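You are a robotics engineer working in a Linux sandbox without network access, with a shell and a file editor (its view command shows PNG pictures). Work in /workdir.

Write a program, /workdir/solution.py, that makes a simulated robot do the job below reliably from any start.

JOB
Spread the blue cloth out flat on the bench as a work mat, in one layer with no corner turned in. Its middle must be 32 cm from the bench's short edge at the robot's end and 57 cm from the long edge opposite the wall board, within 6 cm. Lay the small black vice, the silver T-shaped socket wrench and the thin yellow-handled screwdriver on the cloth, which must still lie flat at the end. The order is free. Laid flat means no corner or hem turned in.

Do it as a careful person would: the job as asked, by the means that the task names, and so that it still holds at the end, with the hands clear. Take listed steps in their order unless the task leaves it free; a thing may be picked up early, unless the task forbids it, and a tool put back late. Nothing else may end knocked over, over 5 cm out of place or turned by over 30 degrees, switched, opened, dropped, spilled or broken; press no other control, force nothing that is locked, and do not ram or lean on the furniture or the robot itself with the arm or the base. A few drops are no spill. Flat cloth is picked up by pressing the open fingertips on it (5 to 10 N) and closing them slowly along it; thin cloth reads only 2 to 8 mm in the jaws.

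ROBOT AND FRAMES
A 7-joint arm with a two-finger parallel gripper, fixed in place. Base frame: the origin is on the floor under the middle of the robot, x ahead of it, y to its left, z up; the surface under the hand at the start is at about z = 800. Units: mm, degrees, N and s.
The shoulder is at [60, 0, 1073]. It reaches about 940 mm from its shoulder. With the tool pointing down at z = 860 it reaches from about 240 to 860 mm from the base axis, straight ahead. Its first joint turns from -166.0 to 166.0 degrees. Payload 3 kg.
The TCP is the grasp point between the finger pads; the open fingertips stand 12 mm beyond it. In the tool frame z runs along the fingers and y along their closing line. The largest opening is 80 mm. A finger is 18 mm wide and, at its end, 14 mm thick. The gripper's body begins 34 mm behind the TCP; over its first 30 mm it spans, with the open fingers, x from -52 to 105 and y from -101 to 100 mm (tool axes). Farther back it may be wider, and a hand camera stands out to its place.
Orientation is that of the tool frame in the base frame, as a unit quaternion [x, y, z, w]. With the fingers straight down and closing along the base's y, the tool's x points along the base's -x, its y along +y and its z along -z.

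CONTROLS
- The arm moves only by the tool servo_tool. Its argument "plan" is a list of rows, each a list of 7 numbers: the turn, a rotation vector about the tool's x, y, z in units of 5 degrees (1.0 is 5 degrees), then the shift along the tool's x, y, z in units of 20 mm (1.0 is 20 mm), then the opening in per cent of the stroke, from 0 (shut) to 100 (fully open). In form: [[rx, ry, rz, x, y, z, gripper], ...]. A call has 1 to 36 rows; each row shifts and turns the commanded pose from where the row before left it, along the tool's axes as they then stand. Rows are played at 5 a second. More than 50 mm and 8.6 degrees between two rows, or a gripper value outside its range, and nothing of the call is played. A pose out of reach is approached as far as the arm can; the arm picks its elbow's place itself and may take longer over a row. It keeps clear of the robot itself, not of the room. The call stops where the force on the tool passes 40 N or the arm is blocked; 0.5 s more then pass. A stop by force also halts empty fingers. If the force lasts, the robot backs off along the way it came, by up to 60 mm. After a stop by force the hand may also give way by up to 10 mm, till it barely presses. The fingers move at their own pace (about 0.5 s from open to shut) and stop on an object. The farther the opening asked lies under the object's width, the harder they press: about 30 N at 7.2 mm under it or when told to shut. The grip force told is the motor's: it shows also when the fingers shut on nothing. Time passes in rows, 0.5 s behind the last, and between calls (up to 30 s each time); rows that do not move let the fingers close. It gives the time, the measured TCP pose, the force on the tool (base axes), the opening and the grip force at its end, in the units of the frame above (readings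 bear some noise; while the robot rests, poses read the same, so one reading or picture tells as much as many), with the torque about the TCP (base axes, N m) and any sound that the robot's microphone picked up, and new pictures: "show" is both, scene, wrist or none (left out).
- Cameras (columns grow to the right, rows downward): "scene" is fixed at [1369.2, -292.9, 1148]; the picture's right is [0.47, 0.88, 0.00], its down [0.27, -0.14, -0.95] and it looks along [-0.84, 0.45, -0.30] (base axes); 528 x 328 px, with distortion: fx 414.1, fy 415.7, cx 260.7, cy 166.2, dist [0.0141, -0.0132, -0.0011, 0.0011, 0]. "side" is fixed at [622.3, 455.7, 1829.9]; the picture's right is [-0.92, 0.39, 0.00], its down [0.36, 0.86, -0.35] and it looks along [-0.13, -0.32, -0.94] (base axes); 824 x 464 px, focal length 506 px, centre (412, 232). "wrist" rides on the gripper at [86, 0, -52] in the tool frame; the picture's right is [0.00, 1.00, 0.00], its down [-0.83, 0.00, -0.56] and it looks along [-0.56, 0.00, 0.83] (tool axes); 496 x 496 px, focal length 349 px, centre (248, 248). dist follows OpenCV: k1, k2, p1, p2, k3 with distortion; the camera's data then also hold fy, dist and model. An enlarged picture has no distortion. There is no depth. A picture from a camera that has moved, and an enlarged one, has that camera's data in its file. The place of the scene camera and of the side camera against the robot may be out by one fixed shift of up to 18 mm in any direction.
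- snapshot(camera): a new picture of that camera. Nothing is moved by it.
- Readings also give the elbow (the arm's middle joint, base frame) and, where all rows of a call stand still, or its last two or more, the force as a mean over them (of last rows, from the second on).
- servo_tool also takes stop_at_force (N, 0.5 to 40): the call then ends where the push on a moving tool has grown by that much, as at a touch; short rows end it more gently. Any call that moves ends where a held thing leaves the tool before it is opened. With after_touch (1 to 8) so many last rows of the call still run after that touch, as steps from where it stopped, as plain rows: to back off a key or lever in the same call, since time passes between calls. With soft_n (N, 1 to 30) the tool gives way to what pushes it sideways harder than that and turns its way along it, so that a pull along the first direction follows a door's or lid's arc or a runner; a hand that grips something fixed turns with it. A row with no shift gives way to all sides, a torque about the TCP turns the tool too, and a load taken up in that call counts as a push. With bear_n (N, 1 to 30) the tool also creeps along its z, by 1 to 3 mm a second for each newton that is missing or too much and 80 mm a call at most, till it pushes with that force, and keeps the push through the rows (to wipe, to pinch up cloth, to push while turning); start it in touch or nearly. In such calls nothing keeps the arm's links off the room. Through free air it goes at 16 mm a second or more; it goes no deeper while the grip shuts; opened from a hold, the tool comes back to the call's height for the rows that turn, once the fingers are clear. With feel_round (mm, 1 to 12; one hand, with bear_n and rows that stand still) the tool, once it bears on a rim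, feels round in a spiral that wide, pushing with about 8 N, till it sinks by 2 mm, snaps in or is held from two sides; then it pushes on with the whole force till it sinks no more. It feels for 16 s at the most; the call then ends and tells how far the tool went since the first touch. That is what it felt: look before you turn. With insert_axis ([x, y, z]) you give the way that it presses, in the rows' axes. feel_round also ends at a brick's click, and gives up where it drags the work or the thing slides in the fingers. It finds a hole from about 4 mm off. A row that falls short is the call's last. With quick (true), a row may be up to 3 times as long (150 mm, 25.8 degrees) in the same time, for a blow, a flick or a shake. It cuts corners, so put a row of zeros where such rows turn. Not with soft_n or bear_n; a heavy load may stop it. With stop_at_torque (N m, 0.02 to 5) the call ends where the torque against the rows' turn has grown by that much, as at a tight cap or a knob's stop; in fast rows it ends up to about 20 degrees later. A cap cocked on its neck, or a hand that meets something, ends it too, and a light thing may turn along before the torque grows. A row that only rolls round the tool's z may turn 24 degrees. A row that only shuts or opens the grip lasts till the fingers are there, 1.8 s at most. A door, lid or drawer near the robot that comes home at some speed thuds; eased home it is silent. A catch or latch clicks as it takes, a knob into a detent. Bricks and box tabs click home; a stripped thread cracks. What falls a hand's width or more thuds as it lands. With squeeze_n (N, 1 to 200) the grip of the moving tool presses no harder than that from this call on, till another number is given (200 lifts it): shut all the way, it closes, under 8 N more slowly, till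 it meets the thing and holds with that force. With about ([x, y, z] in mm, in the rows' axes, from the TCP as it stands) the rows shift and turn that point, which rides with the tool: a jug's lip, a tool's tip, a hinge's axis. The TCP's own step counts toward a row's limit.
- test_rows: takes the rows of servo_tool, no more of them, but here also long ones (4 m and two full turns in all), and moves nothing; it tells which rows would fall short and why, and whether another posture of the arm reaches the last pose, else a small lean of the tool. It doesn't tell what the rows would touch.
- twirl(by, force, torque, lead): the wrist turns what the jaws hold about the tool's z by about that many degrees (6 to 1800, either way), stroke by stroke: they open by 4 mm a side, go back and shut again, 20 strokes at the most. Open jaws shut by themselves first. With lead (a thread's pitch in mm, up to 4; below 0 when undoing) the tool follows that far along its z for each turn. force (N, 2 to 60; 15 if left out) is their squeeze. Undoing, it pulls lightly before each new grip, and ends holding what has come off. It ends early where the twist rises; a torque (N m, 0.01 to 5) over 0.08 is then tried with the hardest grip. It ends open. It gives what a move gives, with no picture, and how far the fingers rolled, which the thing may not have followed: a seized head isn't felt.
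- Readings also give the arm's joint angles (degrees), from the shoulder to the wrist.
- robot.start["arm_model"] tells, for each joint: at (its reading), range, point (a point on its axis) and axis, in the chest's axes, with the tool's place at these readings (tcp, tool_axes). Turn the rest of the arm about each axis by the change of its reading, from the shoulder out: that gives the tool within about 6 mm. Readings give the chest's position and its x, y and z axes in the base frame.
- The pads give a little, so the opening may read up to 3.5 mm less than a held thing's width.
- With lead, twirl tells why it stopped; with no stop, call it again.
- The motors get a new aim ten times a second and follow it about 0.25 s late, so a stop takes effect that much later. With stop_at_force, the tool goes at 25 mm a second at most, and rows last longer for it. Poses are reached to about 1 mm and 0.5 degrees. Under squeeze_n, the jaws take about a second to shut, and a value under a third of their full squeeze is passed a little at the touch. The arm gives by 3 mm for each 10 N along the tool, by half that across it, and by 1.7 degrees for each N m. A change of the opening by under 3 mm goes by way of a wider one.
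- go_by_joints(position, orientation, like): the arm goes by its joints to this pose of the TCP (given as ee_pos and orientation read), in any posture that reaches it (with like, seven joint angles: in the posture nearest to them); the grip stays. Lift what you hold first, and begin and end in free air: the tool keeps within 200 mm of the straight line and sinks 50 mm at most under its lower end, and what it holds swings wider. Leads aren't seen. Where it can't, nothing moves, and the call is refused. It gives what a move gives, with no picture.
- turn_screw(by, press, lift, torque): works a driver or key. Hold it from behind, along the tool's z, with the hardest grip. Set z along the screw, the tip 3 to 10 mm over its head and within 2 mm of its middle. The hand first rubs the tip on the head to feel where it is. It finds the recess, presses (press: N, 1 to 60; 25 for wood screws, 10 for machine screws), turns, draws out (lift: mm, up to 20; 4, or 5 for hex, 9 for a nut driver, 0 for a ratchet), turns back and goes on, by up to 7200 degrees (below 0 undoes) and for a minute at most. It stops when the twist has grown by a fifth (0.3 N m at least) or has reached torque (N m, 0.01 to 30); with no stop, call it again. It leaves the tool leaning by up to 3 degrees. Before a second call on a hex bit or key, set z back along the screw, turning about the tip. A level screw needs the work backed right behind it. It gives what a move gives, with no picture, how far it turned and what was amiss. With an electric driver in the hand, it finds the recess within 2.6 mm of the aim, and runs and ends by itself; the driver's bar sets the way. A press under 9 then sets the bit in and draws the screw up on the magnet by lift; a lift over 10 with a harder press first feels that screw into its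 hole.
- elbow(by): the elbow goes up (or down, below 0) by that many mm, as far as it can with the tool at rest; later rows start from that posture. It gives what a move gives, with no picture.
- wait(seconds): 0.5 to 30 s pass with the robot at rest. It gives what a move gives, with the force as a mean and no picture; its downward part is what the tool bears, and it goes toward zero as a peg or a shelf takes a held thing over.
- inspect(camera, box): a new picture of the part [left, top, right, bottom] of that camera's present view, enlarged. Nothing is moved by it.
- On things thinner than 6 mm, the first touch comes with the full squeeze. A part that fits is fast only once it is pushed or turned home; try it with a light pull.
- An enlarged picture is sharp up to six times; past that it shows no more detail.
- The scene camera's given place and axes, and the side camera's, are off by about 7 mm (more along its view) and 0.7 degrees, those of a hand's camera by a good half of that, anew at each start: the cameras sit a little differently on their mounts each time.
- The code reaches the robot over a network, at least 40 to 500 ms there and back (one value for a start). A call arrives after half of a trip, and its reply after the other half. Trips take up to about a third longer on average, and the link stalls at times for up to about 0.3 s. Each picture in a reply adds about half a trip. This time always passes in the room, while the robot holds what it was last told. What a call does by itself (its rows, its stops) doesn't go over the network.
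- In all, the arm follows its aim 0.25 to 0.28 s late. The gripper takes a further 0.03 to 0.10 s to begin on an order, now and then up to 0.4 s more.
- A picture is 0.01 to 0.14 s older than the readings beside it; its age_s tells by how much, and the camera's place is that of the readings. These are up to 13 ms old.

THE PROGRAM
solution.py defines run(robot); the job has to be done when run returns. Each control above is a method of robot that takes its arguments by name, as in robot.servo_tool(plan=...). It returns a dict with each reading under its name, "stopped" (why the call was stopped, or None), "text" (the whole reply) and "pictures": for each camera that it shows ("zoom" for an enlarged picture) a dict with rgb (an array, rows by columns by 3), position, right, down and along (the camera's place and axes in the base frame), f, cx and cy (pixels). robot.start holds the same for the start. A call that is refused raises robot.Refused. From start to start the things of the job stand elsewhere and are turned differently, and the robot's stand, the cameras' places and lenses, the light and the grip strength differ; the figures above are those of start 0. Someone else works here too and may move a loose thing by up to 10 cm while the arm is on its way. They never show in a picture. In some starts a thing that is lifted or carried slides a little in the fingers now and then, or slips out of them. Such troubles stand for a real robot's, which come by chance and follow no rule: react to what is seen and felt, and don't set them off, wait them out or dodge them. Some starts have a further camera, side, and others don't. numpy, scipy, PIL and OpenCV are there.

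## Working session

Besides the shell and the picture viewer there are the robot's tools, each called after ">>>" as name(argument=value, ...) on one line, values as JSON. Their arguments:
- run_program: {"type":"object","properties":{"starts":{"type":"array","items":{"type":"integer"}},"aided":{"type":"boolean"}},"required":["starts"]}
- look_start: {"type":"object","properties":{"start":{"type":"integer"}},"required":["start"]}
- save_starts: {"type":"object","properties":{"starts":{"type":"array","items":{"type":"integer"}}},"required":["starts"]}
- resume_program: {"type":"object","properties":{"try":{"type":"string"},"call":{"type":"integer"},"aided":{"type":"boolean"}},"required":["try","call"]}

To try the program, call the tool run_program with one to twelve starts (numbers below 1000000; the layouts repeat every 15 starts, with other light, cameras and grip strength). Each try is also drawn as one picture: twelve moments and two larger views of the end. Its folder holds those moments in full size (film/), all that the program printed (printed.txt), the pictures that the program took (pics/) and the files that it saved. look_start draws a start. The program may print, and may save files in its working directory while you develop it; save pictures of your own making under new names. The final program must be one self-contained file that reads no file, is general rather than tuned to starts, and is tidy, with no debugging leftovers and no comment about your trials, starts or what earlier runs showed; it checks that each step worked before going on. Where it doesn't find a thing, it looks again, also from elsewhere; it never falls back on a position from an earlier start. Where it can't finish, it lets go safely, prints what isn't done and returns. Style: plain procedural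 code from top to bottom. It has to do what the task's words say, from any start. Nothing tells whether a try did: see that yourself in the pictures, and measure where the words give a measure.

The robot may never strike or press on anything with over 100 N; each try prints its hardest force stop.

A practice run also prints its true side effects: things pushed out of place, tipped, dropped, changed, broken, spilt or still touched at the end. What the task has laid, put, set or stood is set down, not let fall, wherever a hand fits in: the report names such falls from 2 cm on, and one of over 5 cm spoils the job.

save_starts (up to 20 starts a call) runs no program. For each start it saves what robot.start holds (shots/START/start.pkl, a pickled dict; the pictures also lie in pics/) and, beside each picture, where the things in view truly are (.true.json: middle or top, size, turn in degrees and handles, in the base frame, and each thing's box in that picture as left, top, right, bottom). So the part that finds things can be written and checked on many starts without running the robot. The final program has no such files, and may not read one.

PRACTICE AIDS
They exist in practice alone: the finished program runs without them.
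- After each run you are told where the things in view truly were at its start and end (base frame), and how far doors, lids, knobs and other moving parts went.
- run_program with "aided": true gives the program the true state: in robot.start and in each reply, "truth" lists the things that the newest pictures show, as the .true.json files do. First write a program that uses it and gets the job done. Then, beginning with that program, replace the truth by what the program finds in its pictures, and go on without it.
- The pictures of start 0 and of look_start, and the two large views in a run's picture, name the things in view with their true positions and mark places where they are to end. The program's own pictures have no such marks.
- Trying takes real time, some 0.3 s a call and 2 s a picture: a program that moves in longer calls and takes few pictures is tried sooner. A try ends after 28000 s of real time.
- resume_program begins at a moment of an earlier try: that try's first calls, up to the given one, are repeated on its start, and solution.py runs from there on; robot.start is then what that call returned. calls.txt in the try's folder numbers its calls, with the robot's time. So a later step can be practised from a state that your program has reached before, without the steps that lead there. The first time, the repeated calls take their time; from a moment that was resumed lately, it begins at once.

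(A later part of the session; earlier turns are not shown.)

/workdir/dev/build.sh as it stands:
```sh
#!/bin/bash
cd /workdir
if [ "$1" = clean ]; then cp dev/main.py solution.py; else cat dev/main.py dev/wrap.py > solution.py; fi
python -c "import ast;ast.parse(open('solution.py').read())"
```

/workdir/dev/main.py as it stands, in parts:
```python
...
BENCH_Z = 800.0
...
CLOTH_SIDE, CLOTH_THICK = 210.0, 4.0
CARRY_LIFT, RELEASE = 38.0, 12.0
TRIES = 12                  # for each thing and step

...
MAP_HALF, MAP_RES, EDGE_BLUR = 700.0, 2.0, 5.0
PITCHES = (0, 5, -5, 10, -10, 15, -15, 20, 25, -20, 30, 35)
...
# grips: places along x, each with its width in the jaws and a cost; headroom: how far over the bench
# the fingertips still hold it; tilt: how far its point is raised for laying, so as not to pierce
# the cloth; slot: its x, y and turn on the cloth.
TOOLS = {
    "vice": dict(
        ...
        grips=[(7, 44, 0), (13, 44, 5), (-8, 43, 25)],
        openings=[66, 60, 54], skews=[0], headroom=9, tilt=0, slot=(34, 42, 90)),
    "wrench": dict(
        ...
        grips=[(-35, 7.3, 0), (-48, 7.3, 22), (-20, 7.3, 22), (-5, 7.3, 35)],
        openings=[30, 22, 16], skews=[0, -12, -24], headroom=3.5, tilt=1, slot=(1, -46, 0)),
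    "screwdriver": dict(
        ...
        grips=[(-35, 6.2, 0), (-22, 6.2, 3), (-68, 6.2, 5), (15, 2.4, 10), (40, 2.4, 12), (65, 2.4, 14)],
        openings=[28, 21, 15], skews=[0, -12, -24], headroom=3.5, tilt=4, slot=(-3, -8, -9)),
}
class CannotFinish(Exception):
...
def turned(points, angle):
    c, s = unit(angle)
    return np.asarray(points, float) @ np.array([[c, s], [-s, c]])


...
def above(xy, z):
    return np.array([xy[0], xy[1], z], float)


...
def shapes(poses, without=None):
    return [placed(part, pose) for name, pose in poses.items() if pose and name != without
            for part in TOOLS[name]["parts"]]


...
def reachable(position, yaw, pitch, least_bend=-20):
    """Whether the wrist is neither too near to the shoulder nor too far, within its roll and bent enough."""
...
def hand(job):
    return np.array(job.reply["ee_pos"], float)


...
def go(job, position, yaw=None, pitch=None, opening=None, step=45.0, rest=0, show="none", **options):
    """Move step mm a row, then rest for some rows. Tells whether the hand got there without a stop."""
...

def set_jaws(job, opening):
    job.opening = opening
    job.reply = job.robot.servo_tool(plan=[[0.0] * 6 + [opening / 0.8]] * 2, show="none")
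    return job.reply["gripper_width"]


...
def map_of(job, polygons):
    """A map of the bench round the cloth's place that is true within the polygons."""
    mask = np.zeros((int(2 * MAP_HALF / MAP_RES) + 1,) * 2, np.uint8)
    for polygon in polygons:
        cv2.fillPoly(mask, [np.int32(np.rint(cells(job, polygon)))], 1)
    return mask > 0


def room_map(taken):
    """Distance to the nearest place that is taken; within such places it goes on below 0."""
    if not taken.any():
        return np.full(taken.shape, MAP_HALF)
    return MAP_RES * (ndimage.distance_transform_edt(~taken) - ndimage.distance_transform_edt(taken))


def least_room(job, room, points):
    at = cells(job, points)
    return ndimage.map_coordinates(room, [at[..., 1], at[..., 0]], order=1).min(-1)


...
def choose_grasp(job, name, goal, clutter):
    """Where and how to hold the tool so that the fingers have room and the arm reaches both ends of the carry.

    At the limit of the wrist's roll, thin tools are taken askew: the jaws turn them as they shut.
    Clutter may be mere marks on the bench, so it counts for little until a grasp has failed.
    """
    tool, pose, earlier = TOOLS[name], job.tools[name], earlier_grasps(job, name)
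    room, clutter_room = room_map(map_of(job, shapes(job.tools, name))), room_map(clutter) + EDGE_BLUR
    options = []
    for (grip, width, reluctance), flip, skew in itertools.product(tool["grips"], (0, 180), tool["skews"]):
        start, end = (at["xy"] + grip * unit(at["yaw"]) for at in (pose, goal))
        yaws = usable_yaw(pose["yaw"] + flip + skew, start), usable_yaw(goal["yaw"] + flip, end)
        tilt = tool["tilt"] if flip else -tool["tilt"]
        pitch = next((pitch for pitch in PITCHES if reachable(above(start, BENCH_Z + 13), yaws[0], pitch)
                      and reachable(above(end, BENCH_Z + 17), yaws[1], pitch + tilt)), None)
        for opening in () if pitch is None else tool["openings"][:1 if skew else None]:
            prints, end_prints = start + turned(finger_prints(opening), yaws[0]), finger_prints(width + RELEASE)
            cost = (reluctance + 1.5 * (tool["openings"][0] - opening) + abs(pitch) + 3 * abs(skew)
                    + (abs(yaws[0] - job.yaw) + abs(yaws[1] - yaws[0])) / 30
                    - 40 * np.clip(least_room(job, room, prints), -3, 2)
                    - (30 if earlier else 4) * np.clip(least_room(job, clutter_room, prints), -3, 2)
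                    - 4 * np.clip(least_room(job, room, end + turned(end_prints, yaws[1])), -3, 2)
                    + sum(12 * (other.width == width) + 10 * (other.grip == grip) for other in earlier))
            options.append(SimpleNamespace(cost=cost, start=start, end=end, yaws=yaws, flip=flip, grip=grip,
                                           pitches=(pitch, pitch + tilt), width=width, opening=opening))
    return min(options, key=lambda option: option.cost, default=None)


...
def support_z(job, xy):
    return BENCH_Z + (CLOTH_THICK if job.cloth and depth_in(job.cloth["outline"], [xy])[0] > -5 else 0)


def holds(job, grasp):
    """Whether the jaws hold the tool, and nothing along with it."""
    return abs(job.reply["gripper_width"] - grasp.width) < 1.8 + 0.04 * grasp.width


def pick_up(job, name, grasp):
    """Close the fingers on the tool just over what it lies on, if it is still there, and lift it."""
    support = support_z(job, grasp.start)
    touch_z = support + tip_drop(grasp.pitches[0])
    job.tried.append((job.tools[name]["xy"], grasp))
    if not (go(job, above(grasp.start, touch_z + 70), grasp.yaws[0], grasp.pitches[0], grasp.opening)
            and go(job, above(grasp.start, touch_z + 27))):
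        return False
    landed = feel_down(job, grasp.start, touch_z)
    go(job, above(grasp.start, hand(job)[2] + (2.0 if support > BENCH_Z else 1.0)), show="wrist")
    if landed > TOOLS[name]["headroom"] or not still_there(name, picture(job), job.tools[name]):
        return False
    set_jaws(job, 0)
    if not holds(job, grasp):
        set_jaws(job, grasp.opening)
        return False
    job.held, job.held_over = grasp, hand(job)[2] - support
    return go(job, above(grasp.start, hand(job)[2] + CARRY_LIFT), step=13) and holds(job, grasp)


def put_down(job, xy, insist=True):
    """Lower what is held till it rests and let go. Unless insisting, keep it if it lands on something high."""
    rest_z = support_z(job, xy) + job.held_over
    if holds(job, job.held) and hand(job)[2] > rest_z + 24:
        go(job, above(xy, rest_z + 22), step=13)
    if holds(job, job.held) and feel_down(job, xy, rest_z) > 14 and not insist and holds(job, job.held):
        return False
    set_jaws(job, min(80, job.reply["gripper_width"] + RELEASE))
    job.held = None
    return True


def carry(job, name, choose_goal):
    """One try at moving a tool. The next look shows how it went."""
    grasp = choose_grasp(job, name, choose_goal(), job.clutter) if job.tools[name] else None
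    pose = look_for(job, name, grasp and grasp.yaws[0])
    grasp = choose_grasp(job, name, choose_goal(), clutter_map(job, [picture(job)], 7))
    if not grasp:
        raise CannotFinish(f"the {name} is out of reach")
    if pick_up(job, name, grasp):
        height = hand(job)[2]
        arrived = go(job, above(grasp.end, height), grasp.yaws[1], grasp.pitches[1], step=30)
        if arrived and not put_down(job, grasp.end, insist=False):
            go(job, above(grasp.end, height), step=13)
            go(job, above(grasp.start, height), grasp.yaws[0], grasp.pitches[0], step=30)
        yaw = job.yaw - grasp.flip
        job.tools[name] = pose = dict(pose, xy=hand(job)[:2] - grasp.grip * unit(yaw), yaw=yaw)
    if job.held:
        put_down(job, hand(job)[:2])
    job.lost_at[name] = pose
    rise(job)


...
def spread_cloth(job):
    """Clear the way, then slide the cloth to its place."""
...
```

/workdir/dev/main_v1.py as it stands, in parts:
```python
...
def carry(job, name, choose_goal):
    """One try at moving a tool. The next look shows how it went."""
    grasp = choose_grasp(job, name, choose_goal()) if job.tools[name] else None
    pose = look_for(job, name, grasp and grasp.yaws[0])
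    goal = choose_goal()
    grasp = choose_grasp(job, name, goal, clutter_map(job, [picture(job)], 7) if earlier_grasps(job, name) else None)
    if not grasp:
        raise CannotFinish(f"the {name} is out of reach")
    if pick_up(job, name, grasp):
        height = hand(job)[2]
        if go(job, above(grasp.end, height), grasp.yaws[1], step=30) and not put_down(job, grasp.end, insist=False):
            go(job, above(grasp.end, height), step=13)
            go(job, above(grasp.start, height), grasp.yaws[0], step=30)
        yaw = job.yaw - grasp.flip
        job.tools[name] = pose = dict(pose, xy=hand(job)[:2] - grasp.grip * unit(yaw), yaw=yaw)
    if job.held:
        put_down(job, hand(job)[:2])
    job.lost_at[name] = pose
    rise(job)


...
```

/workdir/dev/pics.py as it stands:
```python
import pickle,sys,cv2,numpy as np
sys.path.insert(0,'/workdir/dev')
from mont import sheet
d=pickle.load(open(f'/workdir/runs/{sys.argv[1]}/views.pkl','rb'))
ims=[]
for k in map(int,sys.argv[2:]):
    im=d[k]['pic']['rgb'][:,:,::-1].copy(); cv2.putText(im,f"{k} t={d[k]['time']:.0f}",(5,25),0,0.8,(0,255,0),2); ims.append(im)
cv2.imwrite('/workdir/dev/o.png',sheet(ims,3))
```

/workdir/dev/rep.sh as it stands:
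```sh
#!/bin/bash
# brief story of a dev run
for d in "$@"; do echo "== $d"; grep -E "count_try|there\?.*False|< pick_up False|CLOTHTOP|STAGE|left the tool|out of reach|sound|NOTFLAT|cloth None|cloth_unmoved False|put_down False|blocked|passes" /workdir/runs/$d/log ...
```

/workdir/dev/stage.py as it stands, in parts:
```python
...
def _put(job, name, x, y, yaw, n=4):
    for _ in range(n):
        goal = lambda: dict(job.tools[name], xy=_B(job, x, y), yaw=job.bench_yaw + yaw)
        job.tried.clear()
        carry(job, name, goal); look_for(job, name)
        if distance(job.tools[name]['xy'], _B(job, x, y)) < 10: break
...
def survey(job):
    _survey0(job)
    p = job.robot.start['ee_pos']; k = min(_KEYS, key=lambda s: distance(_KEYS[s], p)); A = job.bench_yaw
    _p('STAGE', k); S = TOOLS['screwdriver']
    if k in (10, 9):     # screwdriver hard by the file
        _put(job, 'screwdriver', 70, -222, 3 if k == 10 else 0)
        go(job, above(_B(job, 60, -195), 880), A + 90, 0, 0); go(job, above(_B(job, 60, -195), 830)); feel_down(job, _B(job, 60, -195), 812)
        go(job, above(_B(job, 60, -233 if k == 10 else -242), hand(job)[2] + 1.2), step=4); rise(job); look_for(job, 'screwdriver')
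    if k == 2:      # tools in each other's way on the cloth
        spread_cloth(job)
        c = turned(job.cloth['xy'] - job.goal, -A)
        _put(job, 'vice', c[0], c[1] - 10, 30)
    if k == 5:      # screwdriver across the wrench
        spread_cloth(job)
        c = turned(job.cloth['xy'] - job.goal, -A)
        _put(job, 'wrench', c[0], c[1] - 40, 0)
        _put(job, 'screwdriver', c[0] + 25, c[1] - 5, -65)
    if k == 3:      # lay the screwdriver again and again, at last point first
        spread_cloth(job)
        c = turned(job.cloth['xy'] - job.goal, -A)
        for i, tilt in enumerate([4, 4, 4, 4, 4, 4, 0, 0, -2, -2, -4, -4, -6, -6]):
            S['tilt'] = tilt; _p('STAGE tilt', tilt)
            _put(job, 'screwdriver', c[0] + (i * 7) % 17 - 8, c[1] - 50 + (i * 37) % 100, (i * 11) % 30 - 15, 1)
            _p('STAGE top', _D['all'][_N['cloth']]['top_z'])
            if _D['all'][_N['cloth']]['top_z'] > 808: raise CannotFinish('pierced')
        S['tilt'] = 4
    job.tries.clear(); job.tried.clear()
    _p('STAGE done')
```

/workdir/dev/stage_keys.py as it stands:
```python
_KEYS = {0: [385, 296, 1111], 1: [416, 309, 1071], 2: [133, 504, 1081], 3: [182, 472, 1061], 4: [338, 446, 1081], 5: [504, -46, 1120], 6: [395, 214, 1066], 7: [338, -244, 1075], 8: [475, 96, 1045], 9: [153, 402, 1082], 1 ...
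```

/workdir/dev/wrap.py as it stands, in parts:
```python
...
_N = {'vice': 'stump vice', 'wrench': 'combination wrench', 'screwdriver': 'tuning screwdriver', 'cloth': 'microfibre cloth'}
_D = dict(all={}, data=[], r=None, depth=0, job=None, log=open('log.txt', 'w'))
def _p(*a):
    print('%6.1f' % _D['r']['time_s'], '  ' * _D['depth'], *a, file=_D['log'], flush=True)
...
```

```bash
cd /workdir; sed 's/  */ /g' runs/012_start3/log.txt | grep -E "pic [0-9]|SNAP" | cut -c1-40 | tr '\n' ';'; python dev/pics.py 012_start3 2 4 8 10 11 12
```

```text
 327.4 pic 0; 329.0 pic 1; 337.4 pic 2; 350.1 pic 3; 353.0 pic 4; 353.0 SNAP held [439.4 450.7 818.2] 6.0; 354.5 pic 5; 354.5 SNAP 10 [434.1 441.9 817.9] 6.0 {; 356.0 pic 6; 356.0 SNAP 20 [427.4 433.7 818.3] 5.6 {; 357.5 pic 7; 357.5 SNAP 30 [424. 425.3 818.5] 5.6 {'; 359.1 pic 8; 359.1 SNAP 40 [419.5 416.1 818.1] 5.6 {; 360.4 pic 9; 360.4 SNAP up 10 [418.6 416.9 828. ] 5.; 362.1 pic 10; 362.1 SNAP up 30 [418.2 417.2 848. ] 5.; 374.3 pic 11; 384.2 pic 12; 395.0 pic 13; 397.6 pic 14; 397.6 SNAP screwdriver -35 lifted [439.; 403.2 pic 15; 403.2 SNAP squeeze 1 [439.2 279.4 828.4; 412.5 pic 16; 424.4 pic 17; 427.0 pic 18; 427.0 SNAP screwdriver -18 lifted [447.; 432.6 pic 19; 432.6 SNAP squeeze 1 [447.8 294.9 827.4; 441.8 pic 20; 454.3 pic 21; 457.8 pic 22; 468.6 pic 23; 471.6 pic 24; 471.6 SNAP screwdriver 20 lifted [469. ; 477.1 pic 25; 477.1 SNAP squeeze 1 [469. 326.5 831.7]; 490.5 pic 26; 501.2 pic 27; 503.9 pic 28; 503.9 SNAP wrench -48 lifted [698.7 438; 509.5 pic 29; 509.5 SNAP squeeze 1 [698.5 438.2 826.2; 518.2 pic 30; 528.4 pic 31; 531.1 pic 32; 531.1 SNAP wrench -35 lifted [706.5 448; 536.7 pic 33; 536.7 SNAP squeeze 1 [706.6 448. 827. ]; 545.6 pic 34; 555.7 pic 35; 558.5 pic 36; 558.5 SNAP wrench -20 lifted [715.8 462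; 564.1 pic 37; 564.1 SNAP squeeze 1 [715.9 462.3 827.7; 573.0 pic 38; 583.3 pic 39; 586.0 pic 40; 586.0 SNAP wrench -5 lifted [726.3 474.; 591.6 pic 41; 591.6 SNAP squeeze 1 [726.4 474.9 829.4;
```

View /workdir/dev/o.png

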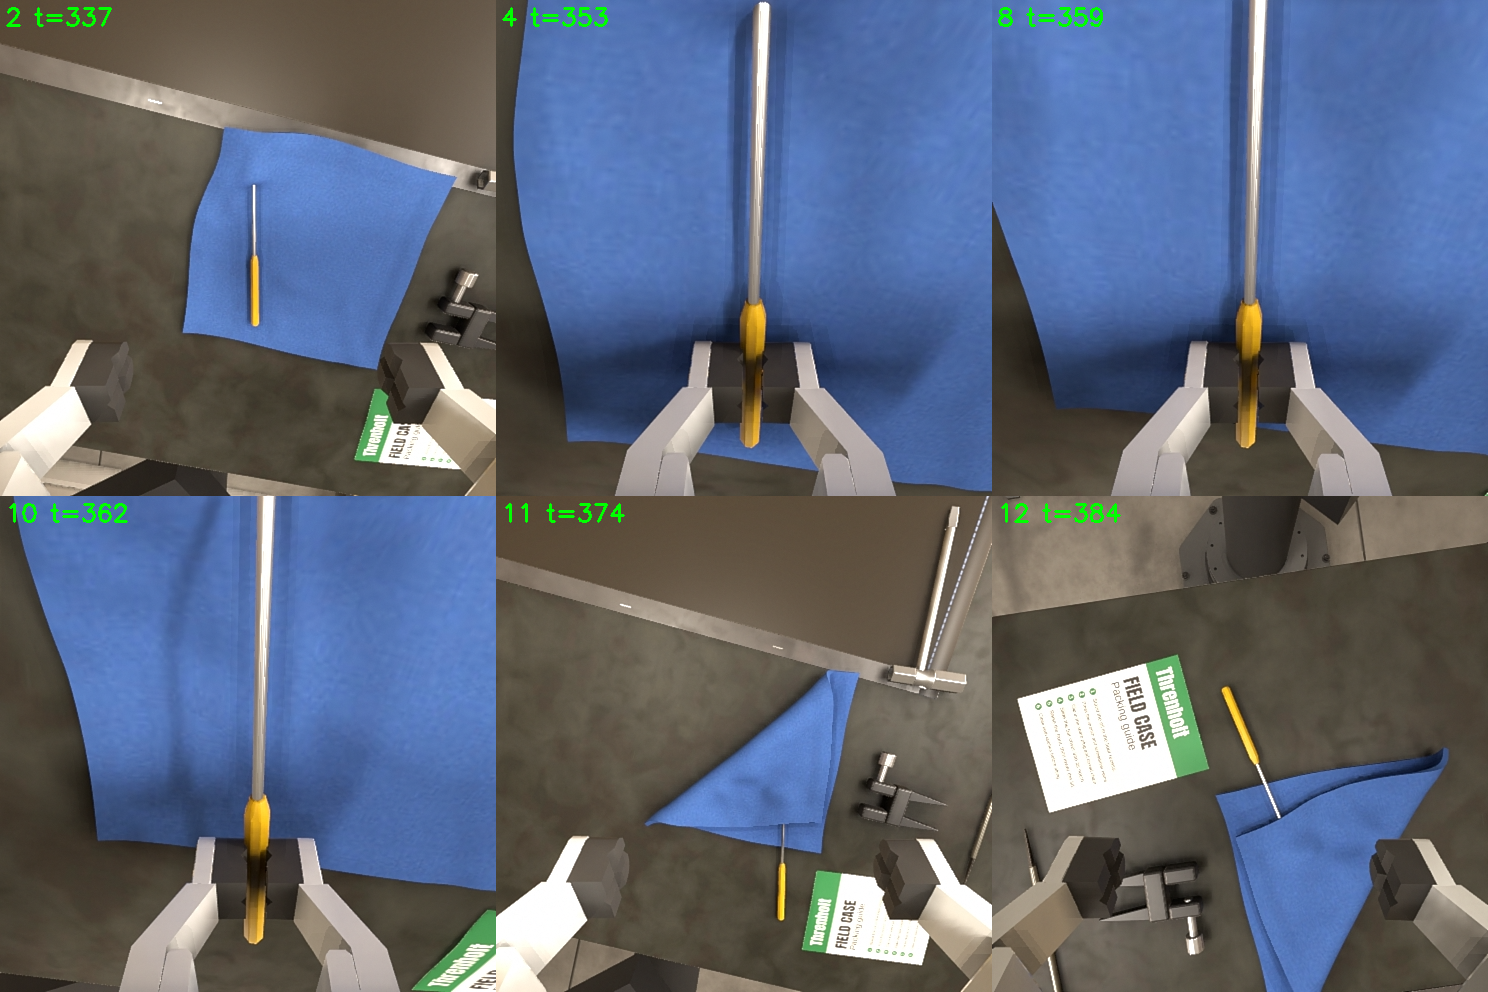

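```bash
cd /workdir; python - <<'E'
s=open('dev/main.py').read()
def rep(a,b):
    global s
    assert s.count(a)==1,(s.count(a),a)
    s=s.replace(a,b)
rep('''# the fingertips still hold it; tilt: how far its point is raised for laying, so as not to pierce
# the cloth; slot: its x, y and turn on the cloth.
''','''# the fingertips still hold it; slot: its x, y and turn on the cloth. A sharp point could pierce the
# cloth, so it is raised by tilt, and the squeeze (N) for laying lets the tool swivel in the jaws.
''')
rep("headroom=9, tilt=0, slot=(34, 42, 90))","headroom=9, slot=(34, 42, 90), tilt=0, squeeze=FULL_SQUEEZE)")
rep("headroom=3.5, tilt=1, slot=(1, -46, 0))","headroom=5.5, slot=(1, -46, 0), tilt=1, squeeze=FULL_SQUEEZE)")
rep("headroom=3.5, tilt=4, slot=(-3, -8, -9))","headroom=3.5, slot=(-3, -8, -9), tilt=8, squeeze=1.5)")
rep("CARRY_LIFT, RELEASE = 38.0, 12.0\n","CARRY_LIFT, RELEASE, FULL_SQUEEZE = 38.0, 12.0, 200\n")
rep('''def set_jaws(job, opening):
    job.opening = opening
    job.reply = job.robot.servo_tool(plan=[[0.0] * 6 + [opening / 0.8]] * 2, show="none")
    return job.reply["gripper_width"]
''','''def set_jaws(job, opening, **options):
    job.opening = opening
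    job.reply = job.robot.servo_tool(plan=[[0.0] * 6 + [opening / 0.8]] * 2, show="none", **options)
''')
rep('''    room, clutter_room = room_map(map_of(job, shapes(job.tools, name))), room_map(clutter) + EDGE_BLUR
''','''    room, clutter_room = room_map(map_of(job, shapes(job.tools, name))), room_map(clutter) + EDGE_BLUR
    bench_room = np.minimum(clutter_room, room_map(map_of(job, [job.cloth["outline"]])))
''')
rep('''        pitch = next((pitch for pitch in PITCHES if reachable(above(start, BENCH_Z + 13), yaws[0], pitch)
                      and reachable(above(end, BENCH_Z + 17), yaws[1], pitch + tilt)), None)
''','''        pitch = next((pitch for pitch in PITCHES if reachable(above(start, BENCH_Z + 13), yaws[0], pitch)
                      and reachable(above(end, BENCH_Z + 17), yaws[1], pitch + tilt)
                      and pitch + tilt >= min(PITCHES)), None)
        nearby = clutter_room if support_z(job, start) > BENCH_Z else bench_room
''')
rep("least_room(job, clutter_room, prints)","least_room(job, nearby, prints)")
rep("pitches=(pitch, pitch + tilt), width=width, opening=opening))","pitches=(pitch, pitch + tilt), width=width, opening=opening,\n                                           squeeze=tool[\"squeeze\"]))")
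rep('''    return abs(job.reply["gripper_width"] - grasp.width) < 1.8 + 0.04 * grasp.width
''','''    slack = 1.8 + 0.04 * grasp.width
    return max(0.6, grasp.width - slack) < job.reply["gripper_width"] < grasp.width + slack
''')
rep("(2.0 if support > BENCH_Z else 1.0)), show","(2.0 if support + landed > BENCH_Z + 2.5 else 1.0)), show")
rep("    set_jaws(job, 0)\n","    set_jaws(job, 0, squeeze_n=FULL_SQUEEZE)\n")
rep('''    if holds(job, job.held) and hand(job)[2] > rest_z + 24:
        go(job, above(xy, rest_z + 22), step=13)
''','''    if holds(job, job.held) and job.held.squeeze < FULL_SQUEEZE:
        set_jaws(job, 0, squeeze_n=job.held.squeeze)
    if holds(job, job.held) and hand(job)[2] > rest_z + 24:
        go(job, above(xy, rest_z + 22), step=13)
''')
open('dev/main.py','w').write(s)
t=open('dev/stage.py').read()
a=t.index("    if k == 3:"); b=t.index("    job.tries.clear()")
t=t[:a]+'''    if k in (3, 4, 6):      # lay the screwdriver again and again, point first
        spread_cloth(job)
        c = turned(job.cloth['xy'] - job.goal, -A)
        S['squeeze'] = {3: 1.5, 4: 3, 6: 1}[k]
        for i, tilt in enumerate([8, 8, 8, -4, -4, -8, -8, -8, -12, -12, -12, -16, -16, -16]):
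            S['tilt'] = tilt; _p('STAGE tilt', tilt)
            _put(job, 'screwdriver', c[0] + (i * 7) % 17 - 8, c[1] - 50 + (i * 37) % 100, (i * 11) % 30 - 15, 1)
            _p('STAGE top', _D['all'][_N['cloth']]['top_z'])
            if _D['all'][_N['cloth']]['top_z'] > 808: raise CannotFinish('pierced')
        raise CannotFinish('end')
'''+t[b:]
open('dev/stage.py','w').write(t)
E
cd dev; cat main.py wrap.py stage_keys.py stage.py > ../solution.py
```

```text
(no output)
```

>>> run_program(starts=[3,4,6], aided=true)

```text
start 3: the program ran to its end; ended at 398 s after 163 calls; force stops 0; side effects: none; picture: runs/013_start3/film.png
truly, at the start (base frame, mm): microfibre cloth middle [99.0, 632.0, 803.0]; bench left side top [523.0, 453.0, 800.0], turned 45.0 degrees; stump vice middle [577.0, 321.0, 808.0], turned 92.0 degrees; combination wrench middle [731.0, 469.0, 807.0], turned 51.0 degrees; tuning screwdriver middle [805.0, 425.0, 803.0], turned 40.0 degrees
truly, at the end (base frame, mm): microfibre cloth middle [509.0, 428.0, 803.0]; bench left side top [523.0, 453.0, 800.0], turned 45.0 degrees; stump vice middle [607.0, 258.0, 808.0], turned 80.0 degrees; combination wrench middle [731.0, 469.0, 807.0], turned 51.0 degrees; tuning screwdriver middle [510.0, 430.0, 808.0], turned 41.0 degrees; stump vice thumb screw middle [582.0, 310.0, 808.0], turned to -0.0 degrees (shut -3600.0, open 0.0); stump vice spindle middle [578.0, 289.0, 808.0], slid to 0.0 (shut 0.0, open 12.0); thick round file middle [696.0, 252.0, 803.0], turned 48.0 degrees; packing leaflet middle [509.0, 184.0, 800.0]
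truly, parts that move: stump vice thumb screw turns from -3600 (shut) to 0 (open) degrees: -0 at the start, -0 to -0 on the way, -0 at the end; stump vice spindle slides from 0 (shut) to 12 (open) mm: 0 at the start, 0 to 0 on the way, 0 at the end
Not finished: pierced; the vice is not on the cloth, the wrench is not on the cloth.
tries {"move the vice out of the cloth's way": 1, 'lay the cloth flat in its place': 1} t 397.7

start 4: the program ran to its end; ended at 550 s after 209 calls; force stops 0; side effects: none; picture: runs/013_start4/film.png
truly, at the start (base frame, mm): microfibre cloth middle [28.0, 632.0, 803.0]; bench left side top [453.0, 453.0, 800.0], turned 45.0 degrees; stump vice middle [488.0, 309.0, 808.0], turned 25.0 degrees; combination wrench middle [660.0, 469.0, 807.0], turned 51.0 degrees; tuning screwdriver middle [735.0, 425.0, 803.0], turned 40.0 degrees; stump vice spindle middle [496.0, 350.0, 808.0], slid to 0.0 (shut 0.0, open 12.0); stump vice thumb screw middle [516.0, 360.0, 808.0], turned to -0.0 degrees (shut -3600.0, open 0.0); packing leaflet middle [438.0, 184.0, 800.0]; thick round file middle [625.0, 252.0, 803.0], turned 48.0 degrees
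truly, at the end (base frame, mm): microfibre cloth middle [429.0, 440.0, 803.0]; bench left side top [453.0, 453.0, 800.0], turned 45.0 degrees; stump vice middle [531.0, 293.0, 808.0], turned 45.0 degrees; combination wrench middle [660.0, 469.0, 807.0], turned 51.0 degrees; tuning screwdriver middle [437.0, 444.0, 808.0], turned 42.0 degrees; stump vice thumb screw middle [540.0, 350.0, 808.0], turned to -0.0 degrees (shut -3600.0, open 0.0); stump vice spindle middle [524.0, 335.0, 808.0], slid to 0.0 (shut 0.0, open 12.0); thick round file middle [625.0, 252.0, 803.0], turned 48.0 degrees; packing leaflet middle [438.0, 184.0, 800.0]
truly, parts that move: stump vice spindle slides from 0 (shut) to 12 (open) mm: 0 at the start, 0 to 0 on the way, 0 at the end; stump vice thumb screw turns from -3600 (shut) to 0 (open) degrees: -0 at the start, -0 to -0 on the way, -0 at the end
Not finished: pierced; the vice is not on the cloth, the wrench is not on the cloth.
tries {"move the vice out of the cloth's way": 1, 'lay the cloth flat in its place': 1} t 549.9

start 6: the program ran to its end; ended at 525 s after 219 calls; force stops 0; side effects: none; picture: runs/013_start6/film.png
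truly, at the start (base frame, mm): microfibre cloth middle [28.0, 703.0, 803.0]; bench left side top [453.0, 523.0, 800.0], turned 45.0 degrees; stump vice middle [484.0, 385.0, 808.0], turned -12.0 degrees; combination wrench middle [660.0, 540.0, 807.0], turned 51.0 degrees; tuning screwdriver middle [735.0, 496.0, 803.0], turned 40.0 degrees; packing leaflet middle [438.0, 254.0, 800.0]; stump vice spindle middle [515.0, 413.0, 808.0], slid to 0.0 (shut 0.0, open 12.0); stump vice thumb screw middle [537.0, 408.0, 808.0], turned to -0.0 degrees (shut -3600.0, open 0.0); thick round file middle [625.0, 322.0, 803.0], turned 48.0 degrees
truly, at the end (base frame, mm): microfibre cloth middle [426.0, 514.0, 803.0]; bench left side top [453.0, 523.0, 800.0], turned 45.0 degrees; stump vice middle [531.0, 366.0, 808.0], turned 45.0 degrees; combination wrench middle [660.0, 540.0, 807.0], turned 51.0 degrees; tuning screwdriver middle [433.0, 512.0, 808.0], turned 42.0 degrees; stump vice thumb screw middle [540.0, 423.0, 808.0], turned to -0.0 degrees (shut -3600.0, open 0.0); stump vice spindle middle [525.0, 407.0, 808.0], slid to 0.0 (shut 0.0, open 12.0); thick round file middle [625.0, 322.0, 803.0], turned 48.0 degrees; packing leaflet middle [438.0, 254.0, 800.0]
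truly, parts that move: stump vice spindle slides from 0 (shut) to 12 (open) mm: 0 at the start, 0 to 0 on the way, 0 at the end; stump vice thumb screw turns from -3600 (shut) to 0 (open) degrees: -0 at the start, -0 to -0 on the way, -0 at the end
Not finished: end; the vice is not on the cloth, the wrench is not on the cloth.
tries {"move the vice out of the cloth's way": 1, 'lay the cloth flat in its place': 1} t 524.9
```

```bash
cd /workdir; dev/rep.sh 013_start3 013_start4 013_start6 | tr '\n' ';' | sed 's/STAGE //g'
```

```text
== 013_start3; 22.4 3; 22.4 > count_try move the vice out of the cloth's way; 64.3 < pick_up False; 77.2 > count_try lay the cloth flat in its place; 97.5 tilt 8; 128.6 top 805.0; 128.6 tilt 8; 157.8 top 805.0; 157.8 tilt 8; 186.6 top 805.0; 186.6 tilt -4; 215.3 top 805.0; 215.3 tilt -4; 231.6 CLOTHTOP 806.0 -> 804.0; 244.1 top 805.0; 244.1 tilt -8; 257.7 CLOTHTOP 804.0 -> 806.0; 273.4 top 804.0; 273.4 tilt -8; 306.9 top 804.0; 306.9 tilt -8; 335.0 top 805.0; 335.0 tilt -12; 368.8 top 805.0; 368.8 tilt -12; 389.0 CLOTHTOP 805.0 -> 807.0; 393.1 CLOTHTOP 807.0 -> 815.0; 397.7 top 816.0;== 013_start4; 24.4 4; 24.4 > count_try move the vice out of the cloth's way; 91.3 > count_try lay the cloth flat in its place; 111.0 tilt 8; 144.8 top 804.0; 144.8 tilt 8; 177.3 top 804.0; 177.3 tilt 8; 213.5 top 804.0; 213.5 tilt -4; 246.7 top 804.0; 246.7 tilt -4; 279.4 top 804.0; 279.4 tilt -8; 315.3 top 804.0; 315.3 tilt -8; 347.4 top 805.0; 347.4 tilt -8; 384.0 top 804.0; 384.0 tilt -12; 420.1 top 805.0; 420.1 tilt -12; 451.5 top 804.0; 451.5 tilt -12; 484.5 top 804.0; 484.5 tilt -16; 517.5 top 804.0; 517.5 tilt -16; 540.5 CLOTHTOP 804.0 -> 808.0; 545.0 CLOTHTOP 808.0 -> 812.0; 546.3 CLOTHTOP 812.0 -> 816.0; 549.9 top 816.0;== 013_start6; 22.8 6; 22.8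 > count_try move the vice out of the cloth's way; 89.2 > count_try lay the cloth flat in its place; 107.2 tilt 8; 141.8 top 804.0; 141.8 tilt 8; 175.2 top 805.0; 175.2 tilt 8; 204.2 top 804.0; 204.2 tilt -4; 237.0 top 805.0; 237.0 tilt -4; 265.8 top 805.0; 265.8 tilt -8; 293.8 top 805.0; 293.8 tilt -8; 322.2 top 805.0; 322.2 tilt -8; 351.1 top 805.0; 351.1 tilt -12; 378.4 top 804.0; 378.4 tilt -12; 410.9 top 805.0; 410.9 tilt -12; 439.3 top 805.0; 439.3 tilt -16; 468.6 top 804.0; 468.6 tilt -16; 498.2 top 804.0; 498.2 tilt -16; 520.7 . servo_tool 3 [408.9, 489.8, 856.7] F [-0.6, -0.9, -0.3] w 0.0 J [12, 37, 45, 114, -37, 45, -144] stopped in row 3: the held thing left the tool; the commanded po; 520.7 < pick_up False; 524.9 top 804.0;
```

```bash
cd /workdir; sed 's/  */ /g' runs/013_start3/log.txt | awk '$1>381 && $1<396' | grep -E "servo|CHANGED|CLOTHTOP" | cut -c1-150; echo; sed 's/  */ /g' runs/013_start4/log.txt | awk '$1>532 && $1<548' | grep -E "servo|CHANGED|CLOTHTOP" | cut -c1-150; echo;  sed 's/  */ /g' runs/013_start6/log.txt | awk '$1>120 && $1<140' | grep -E "servo|CHANGED|CLOTHTOP|feel" | cut -c1-150; grep -h -B3 "left the tool" runs/0{06,07,08,09,10,13}*/log.txt | grep -E "left the" | sed 's/  */ /g' | cut -c1-70,100-140
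```

```text
 381.3 . servo_tool 25 {'stop_at_force': 2.5} [442.3, 438.1, 816.6] F [0.3, 0.0, 2.6] w 27.8 J [9, 37, 40, 118, -39, 38, -163] stopped in row 22: the 
 382.1 . servo_tool 1 [439.9, 440.5, 817.8] F [-0.3, -0.8, -0.3] w 27.8 J [9, 37, 40, 118, -38, 38, -163] 
 383.6 . servo_tool 2 {'squeeze_n': 200} [440.0, 440.5, 817.9] F [0.1, -0.6, -0.6] w 6.0 J [9, 37, 40, 118, -38, 38, -163] 
 384.9 . servo_tool 3 [440.9, 439.8, 854.2] F [0.7, -0.1, -0.7] w 6.0 J [6, 33, 44, 119, -35, 41, -165] 
 384.9 CHANGED tuning screwdriver [460.0, 472.0, 808.0] 58.0 -> [460.0, 470.0, 833.0] 58.0 23
 386.3 . servo_tool 3 [483.5, 410.9, 854.6] F [0.1, -0.8, 0.6] w 5.9 J [7, 38, 40, 107, -26, 58, -158] 
 386.3 CHANGED microfibre cloth [493.0, 437.0, 803.0] None -> [508.0, 429.0, 803.0] None None
 386.3 CHANGED tuning screwdriver [460.0, 470.0, 833.0] 58.0 -> [508.0, 431.0, 830.0] 39.0 29
 387.4 . servo_tool 2 {'squeeze_n': 1.5} [483.3, 411.0, 854.5] F [-1.4, 0.4, 0.7] w 6.8 J [7, 38, 40, 107, -26, 58, -159] 
 389.0 . servo_tool 2 [485.1, 410.6, 839.8] F [0.2, 1.0, -0.3] w 6.8 J [8, 39, 39, 107, -27, 57, -158] 
 389.0 CLOTHTOP 805.0 -> 807.0
 389.0 CHANGED tuning screwdriver [508.0, 431.0, 830.0] 39.0 -> [511.0, 432.0, 820.0] 39.0 27
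 393.1 . servo_tool 20 {'stop_at_force': 2.5} [482.9, 408.9, 818.6] F [0.0, -0.4, 1.2] w 6.8 J [9, 41, 38, 107, -29, 55, -157] stopped in row 17: the 
 393.1 CLOTHTOP 807.0 -> 815.0
 393.1 CHANGED tuning screwdriver [511.0, 432.0, 820.0] 39.0 -> [510.0, 431.0, 807.0] 39.0 24
 394.5 . servo_tool 2 [482.6, 408.8, 818.6] F [-0.7, -0.1, -1.6] w 18.9 J [9, 41, 38, 107, -29, 54, -157] 
 395.8 . servo_tool 3 [483.9, 408.6, 875.8] F [-0.7, -0.5, -0.4] w 18.7 J [6, 35, 42, 107, -25, 60, -159] 

 532.8 . servo_tool 1 [426.4, 392.8, 818.2] F [-0.1, -0.9, 1.1] w 27.7 J [4, 31, 40, 128, -38, 33, -138] 
 534.8 . servo_tool 2 {'squeeze_n': 200} [426.4, 393.3, 818.5] F [-0.4, 0.4, 0.5] w 6.1 J [4, 32, 40, 127, -37, 34, -138] 
 536.3 . servo_tool 3 [428.1, 393.3, 855.9] F [0.0, -0.2, -1.3] w 6.1 J [1, 27, 45, 128, -32, 37, -141] 
 536.3 CHANGED tuning screwdriver [459.0, 412.0, 808.0] 30.0 -> [460.0, 412.0, 846.0] 30.0 24
 537.9 . servo_tool 3 [411.0, 419.5, 856.2] F [-0.1, -0.8, -0.7] w 6.1 J [5, 36, 48, 114, -28, 60, -154] 
 537.9 CHANGED tuning screwdriver [460.0, 412.0, 846.0] 30.0 -> [436.0, 442.0, 836.0] 42.0 29
 539.2 . servo_tool 2 {'squeeze_n': 3} [411.1, 419.5, 856.6] F [-0.9, 0.0, 0.5] w 6.1 J [5, 36, 48, 114, -27, 60, -154] 
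 540.5 . servo_tool 2 [411.9, 420.8, 839.3] F [-0.1, 0.1, 2.3] w 6.1 J [6, 38, 46, 113, -29, 59, -153] 
 540.5 CLOTHTOP 804.0 -> 808.0
 540.5 CHANGED tuning screwdriver [436.0, 442.0, 837.0] 42.0 -> [437.0, 443.0, 821.0] 42.0 27
 545.0 . servo_tool 20 {'stop_at_force': 2.5} [412.3, 421.0, 819.0] F [-0.4, -0.7, 1.7] w 6.1 J [7, 40, 44, 113, -31, 57, -152] stopped in row 18: the
 545.0 CLOTHTOP 808.0 -> 812.0
 545.0 CHANGED tuning screwdriver [437.0, 443.0, 821.0] 42.0 -> [438.0, 444.0, 808.0] 42.0 24
 546.3 . servo_tool 2 [411.7, 420.8, 819.3] F [0.0, -0.2, 1.0] w 18.1 J [7, 41, 44, 113, -31, 58, -152] 
 546.3 CLOTHTOP 812.0 -> 816.0
 547.8 . servo_tool 3 [411.4, 421.1, 874.1] F [0.1, -1.3, 0.6] w 18.1 J [4, 35, 49, 114, -26, 62, -154] 

 120.3 . servo_tool 23 {'stop_at_force': 2.5} [709.2, 472.6, 813.0] F [-1.2, -0.2, 0.6] w 28.4 J [20, 70, 32, 52, -34, 60, -172] stopped in row 20: th
 120.3 < feel_down 0.26
 121.2 . servo_tool 1 [708.1, 473.5, 813.9] F [0.2, 0.0, 0.2] w 28.4 J [20, 70, 32, 52, -34, 60, -172] 
 122.7 . servo_tool 2 {'squeeze_n': 200} [708.0, 474.7, 814.3] F [0.8, -0.1, 0.0] w 6.1 J [20, 70, 32, 52, -34, 60, -172] 
 124.0 . servo_tool 3 [709.2, 472.3, 851.8] F [-0.1, 0.0, -0.4] w 6.1 J [19, 66, 32, 54, -33, 62, -172] 
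 124.0 CHANGED tuning screwdriver [734.0, 496.0, 804.0] 39.0 -> [735.0, 494.0, 842.0] 39.0 22
 126.7 . servo_tool 10 [424.8, 453.9, 851.8] F [-0.4, -0.2, 0.5] w 5.7 J [18, 27, 31, 126, -45, 24, -124] 
 126.7 CHANGED tuning screwdriver [735.0, 494.0, 842.0] 39.0 -> [455.0, 472.0, 845.0] 30.0 22
 127.7 . servo_tool 2 {'squeeze_n': 1} [424.8, 454.1, 851.6] F [0.8, 0.4, 0.1] w 6.3 J [18, 27, 31, 126, -45, 24, -124] 
 128.6 . servo_tool 1 [425.7, 455.2, 840.4] F [-0.1, 0.7, 0.5] w 6.3 J [19, 29, 30, 125, -47, 23, -123] 
 128.6 CHANGED tuning screwdriver [455.0, 472.0, 845.0] 30.0 -> [456.0, 473.0, 834.0] 30.0 22
 128.6 > feel_down (425.6,454.7) 818.3
 132.8 . servo_tool 21 {'stop_at_force': 2.5} [425.6, 455.8, 818.4] F [0.6, -0.5, 1.9] w 6.3 J [21, 32, 27, 124, -50, 22, -121] stopped in row 18: the
 132.8 CHANGED tuning screwdriver [456.0, 473.0, 834.0] 30.0 -> [456.0, 474.0, 807.0] 30.0 22
 132.8 < feel_down 0.10
 138.7 . servo_tool 2 [425.6, 455.7, 818.6] F [-0.2, 0.1, 0.8] w 18.7 J [21, 32, 27, 124, -50, 22, -121] 
 139.9 . servo_tool 3 [425.4, 456.1, 874.5] F [0.5, 0.0, -0.5] w 18.7 J [16, 24, 34, 126, -42, 27, -127] 
 83.1 . servo_tool 3 [463.9, 260.9, 851.5] F [-0.2, -0.8, 0.0] w 0.0 J] stopped in row 3: the held thing left t
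 106.1 . servo_tool 8 [372.2, 475.8, 852.8] F [0.2, 0.7, -0.2] w 0.3 J62] stopped in row 8: the held thing left
 128.5 . servo_tool 3 [464.8, 261.4, 851.3] F [0.8, -0.3, 0.3] w 0.0 J] stopped in row 3: the held thing left t
 61.1 . servo_tool 2 [509.9, 283.5, 839.2] F [0.1, 0.2, 0.1] w 0.0 J [ stopped in row 2: the held thing left th
 251.5 . servo_tool 9 [351.8, 338.1, 857.5] F [-2.3, 1.4, 2.7] w 0.0 J2] stopped in row 3: the held thing left 
 272.1 . servo_tool 9 [195.1, 380.2, 855.6] F [-0.9, 1.0, 0.1] w 0.0 J2] stopped in row 9: the held thing left 
 292.4 . servo_tool 5 [247.5, 362.6, 855.7] F [-2.8, 1.1, 0.7] w 0.1 J8] stopped in row 3: the held thing left 
 194.6 . servo_tool 3 [284.6, -506.9, 852.2] F [0.0, -0.3, -0.1] w 0.0-113] stopped in row 3: the held thing le
 230.9 . servo_tool 9 [472.6, 403.0, 851.6] F [-1.1, 1.7, 0.3] w 0.0 J stopped in row 9: the held thing left th
 185.9 . servo_tool 3 [488.2, -375.8, 856.0] F [-0.6, -0.7, -0.2] w 0. -86] stopped in row 3: the held thing le
 520.7 . servo_tool 3 [408.9, 489.8, 856.7] F [-0.6, -0.9, -0.3] w 0.0 -144] stopped in row 3: the held thing l
```

```bash
cd /workdir; python - <<'E'
s=open('dev/main.py').read()
def rep(a,b):
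    global s
    assert s.count(a)==1,(s.count(a),a)
    s=s.replace(a,b)
rep("tilt=8, squeeze=1.5)","tilt=9, squeeze=1)")
rep('''def set_jaws(job, opening, **options):
    job.opening = opening
    job.reply = job.robot.servo_tool(plan=[[0.0] * 6 + [opening / 0.8]] * 2, show="none", **options)
''','''def set_jaws(job, opening, squeeze=FULL_SQUEEZE):
    job.opening = opening
    job.reply = job.robot.servo_tool(plan=[[0.0] * 6 + [opening / 0.8]] * 2, squeeze_n=squeeze, show="none")
''')
rep("    set_jaws(job, 0, squeeze_n=FULL_SQUEEZE)\n","    set_jaws(job, 0)\n")
rep('''        set_jaws(job, 0, squeeze_n=job.held.squeeze)
    if holds(job, job.held) and hand(job)[2] > rest_z + 24:''','''        set_jaws(job, 0, job.held.squeeze)
    elif holds(job, job.held) and hand(job)[2] > rest_z + 24:''')
rep('''    return go(job, above(grasp.start, hand(job)[2] + CARRY_LIFT), step=13) and holds(job, grasp)
''','''    lifted = above(grasp.start, hand(job)[2] + CARRY_LIFT)
    return go(job, lifted, step=13) and go(job, lifted, pitch=grasp.pitches[1]) and holds(job, grasp)
''')
rep('''        arrived = go(job, above(grasp.end, height), grasp.yaws[1], grasp.pitches[1], step=30)
        if arrived and not put_down(job, grasp.end, insist=False):
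''','''        if go(job, above(grasp.end, height), grasp.yaws[1], step=30) and not put_down(job, grasp.end, insist=False):
''')
rep("grasp.yaws[0], grasp.pitches[0], step=30)","grasp.yaws[0], step=30)")
open('dev/main.py','w').write(s)
E
dev/build.sh
```

```text
(no output)
```

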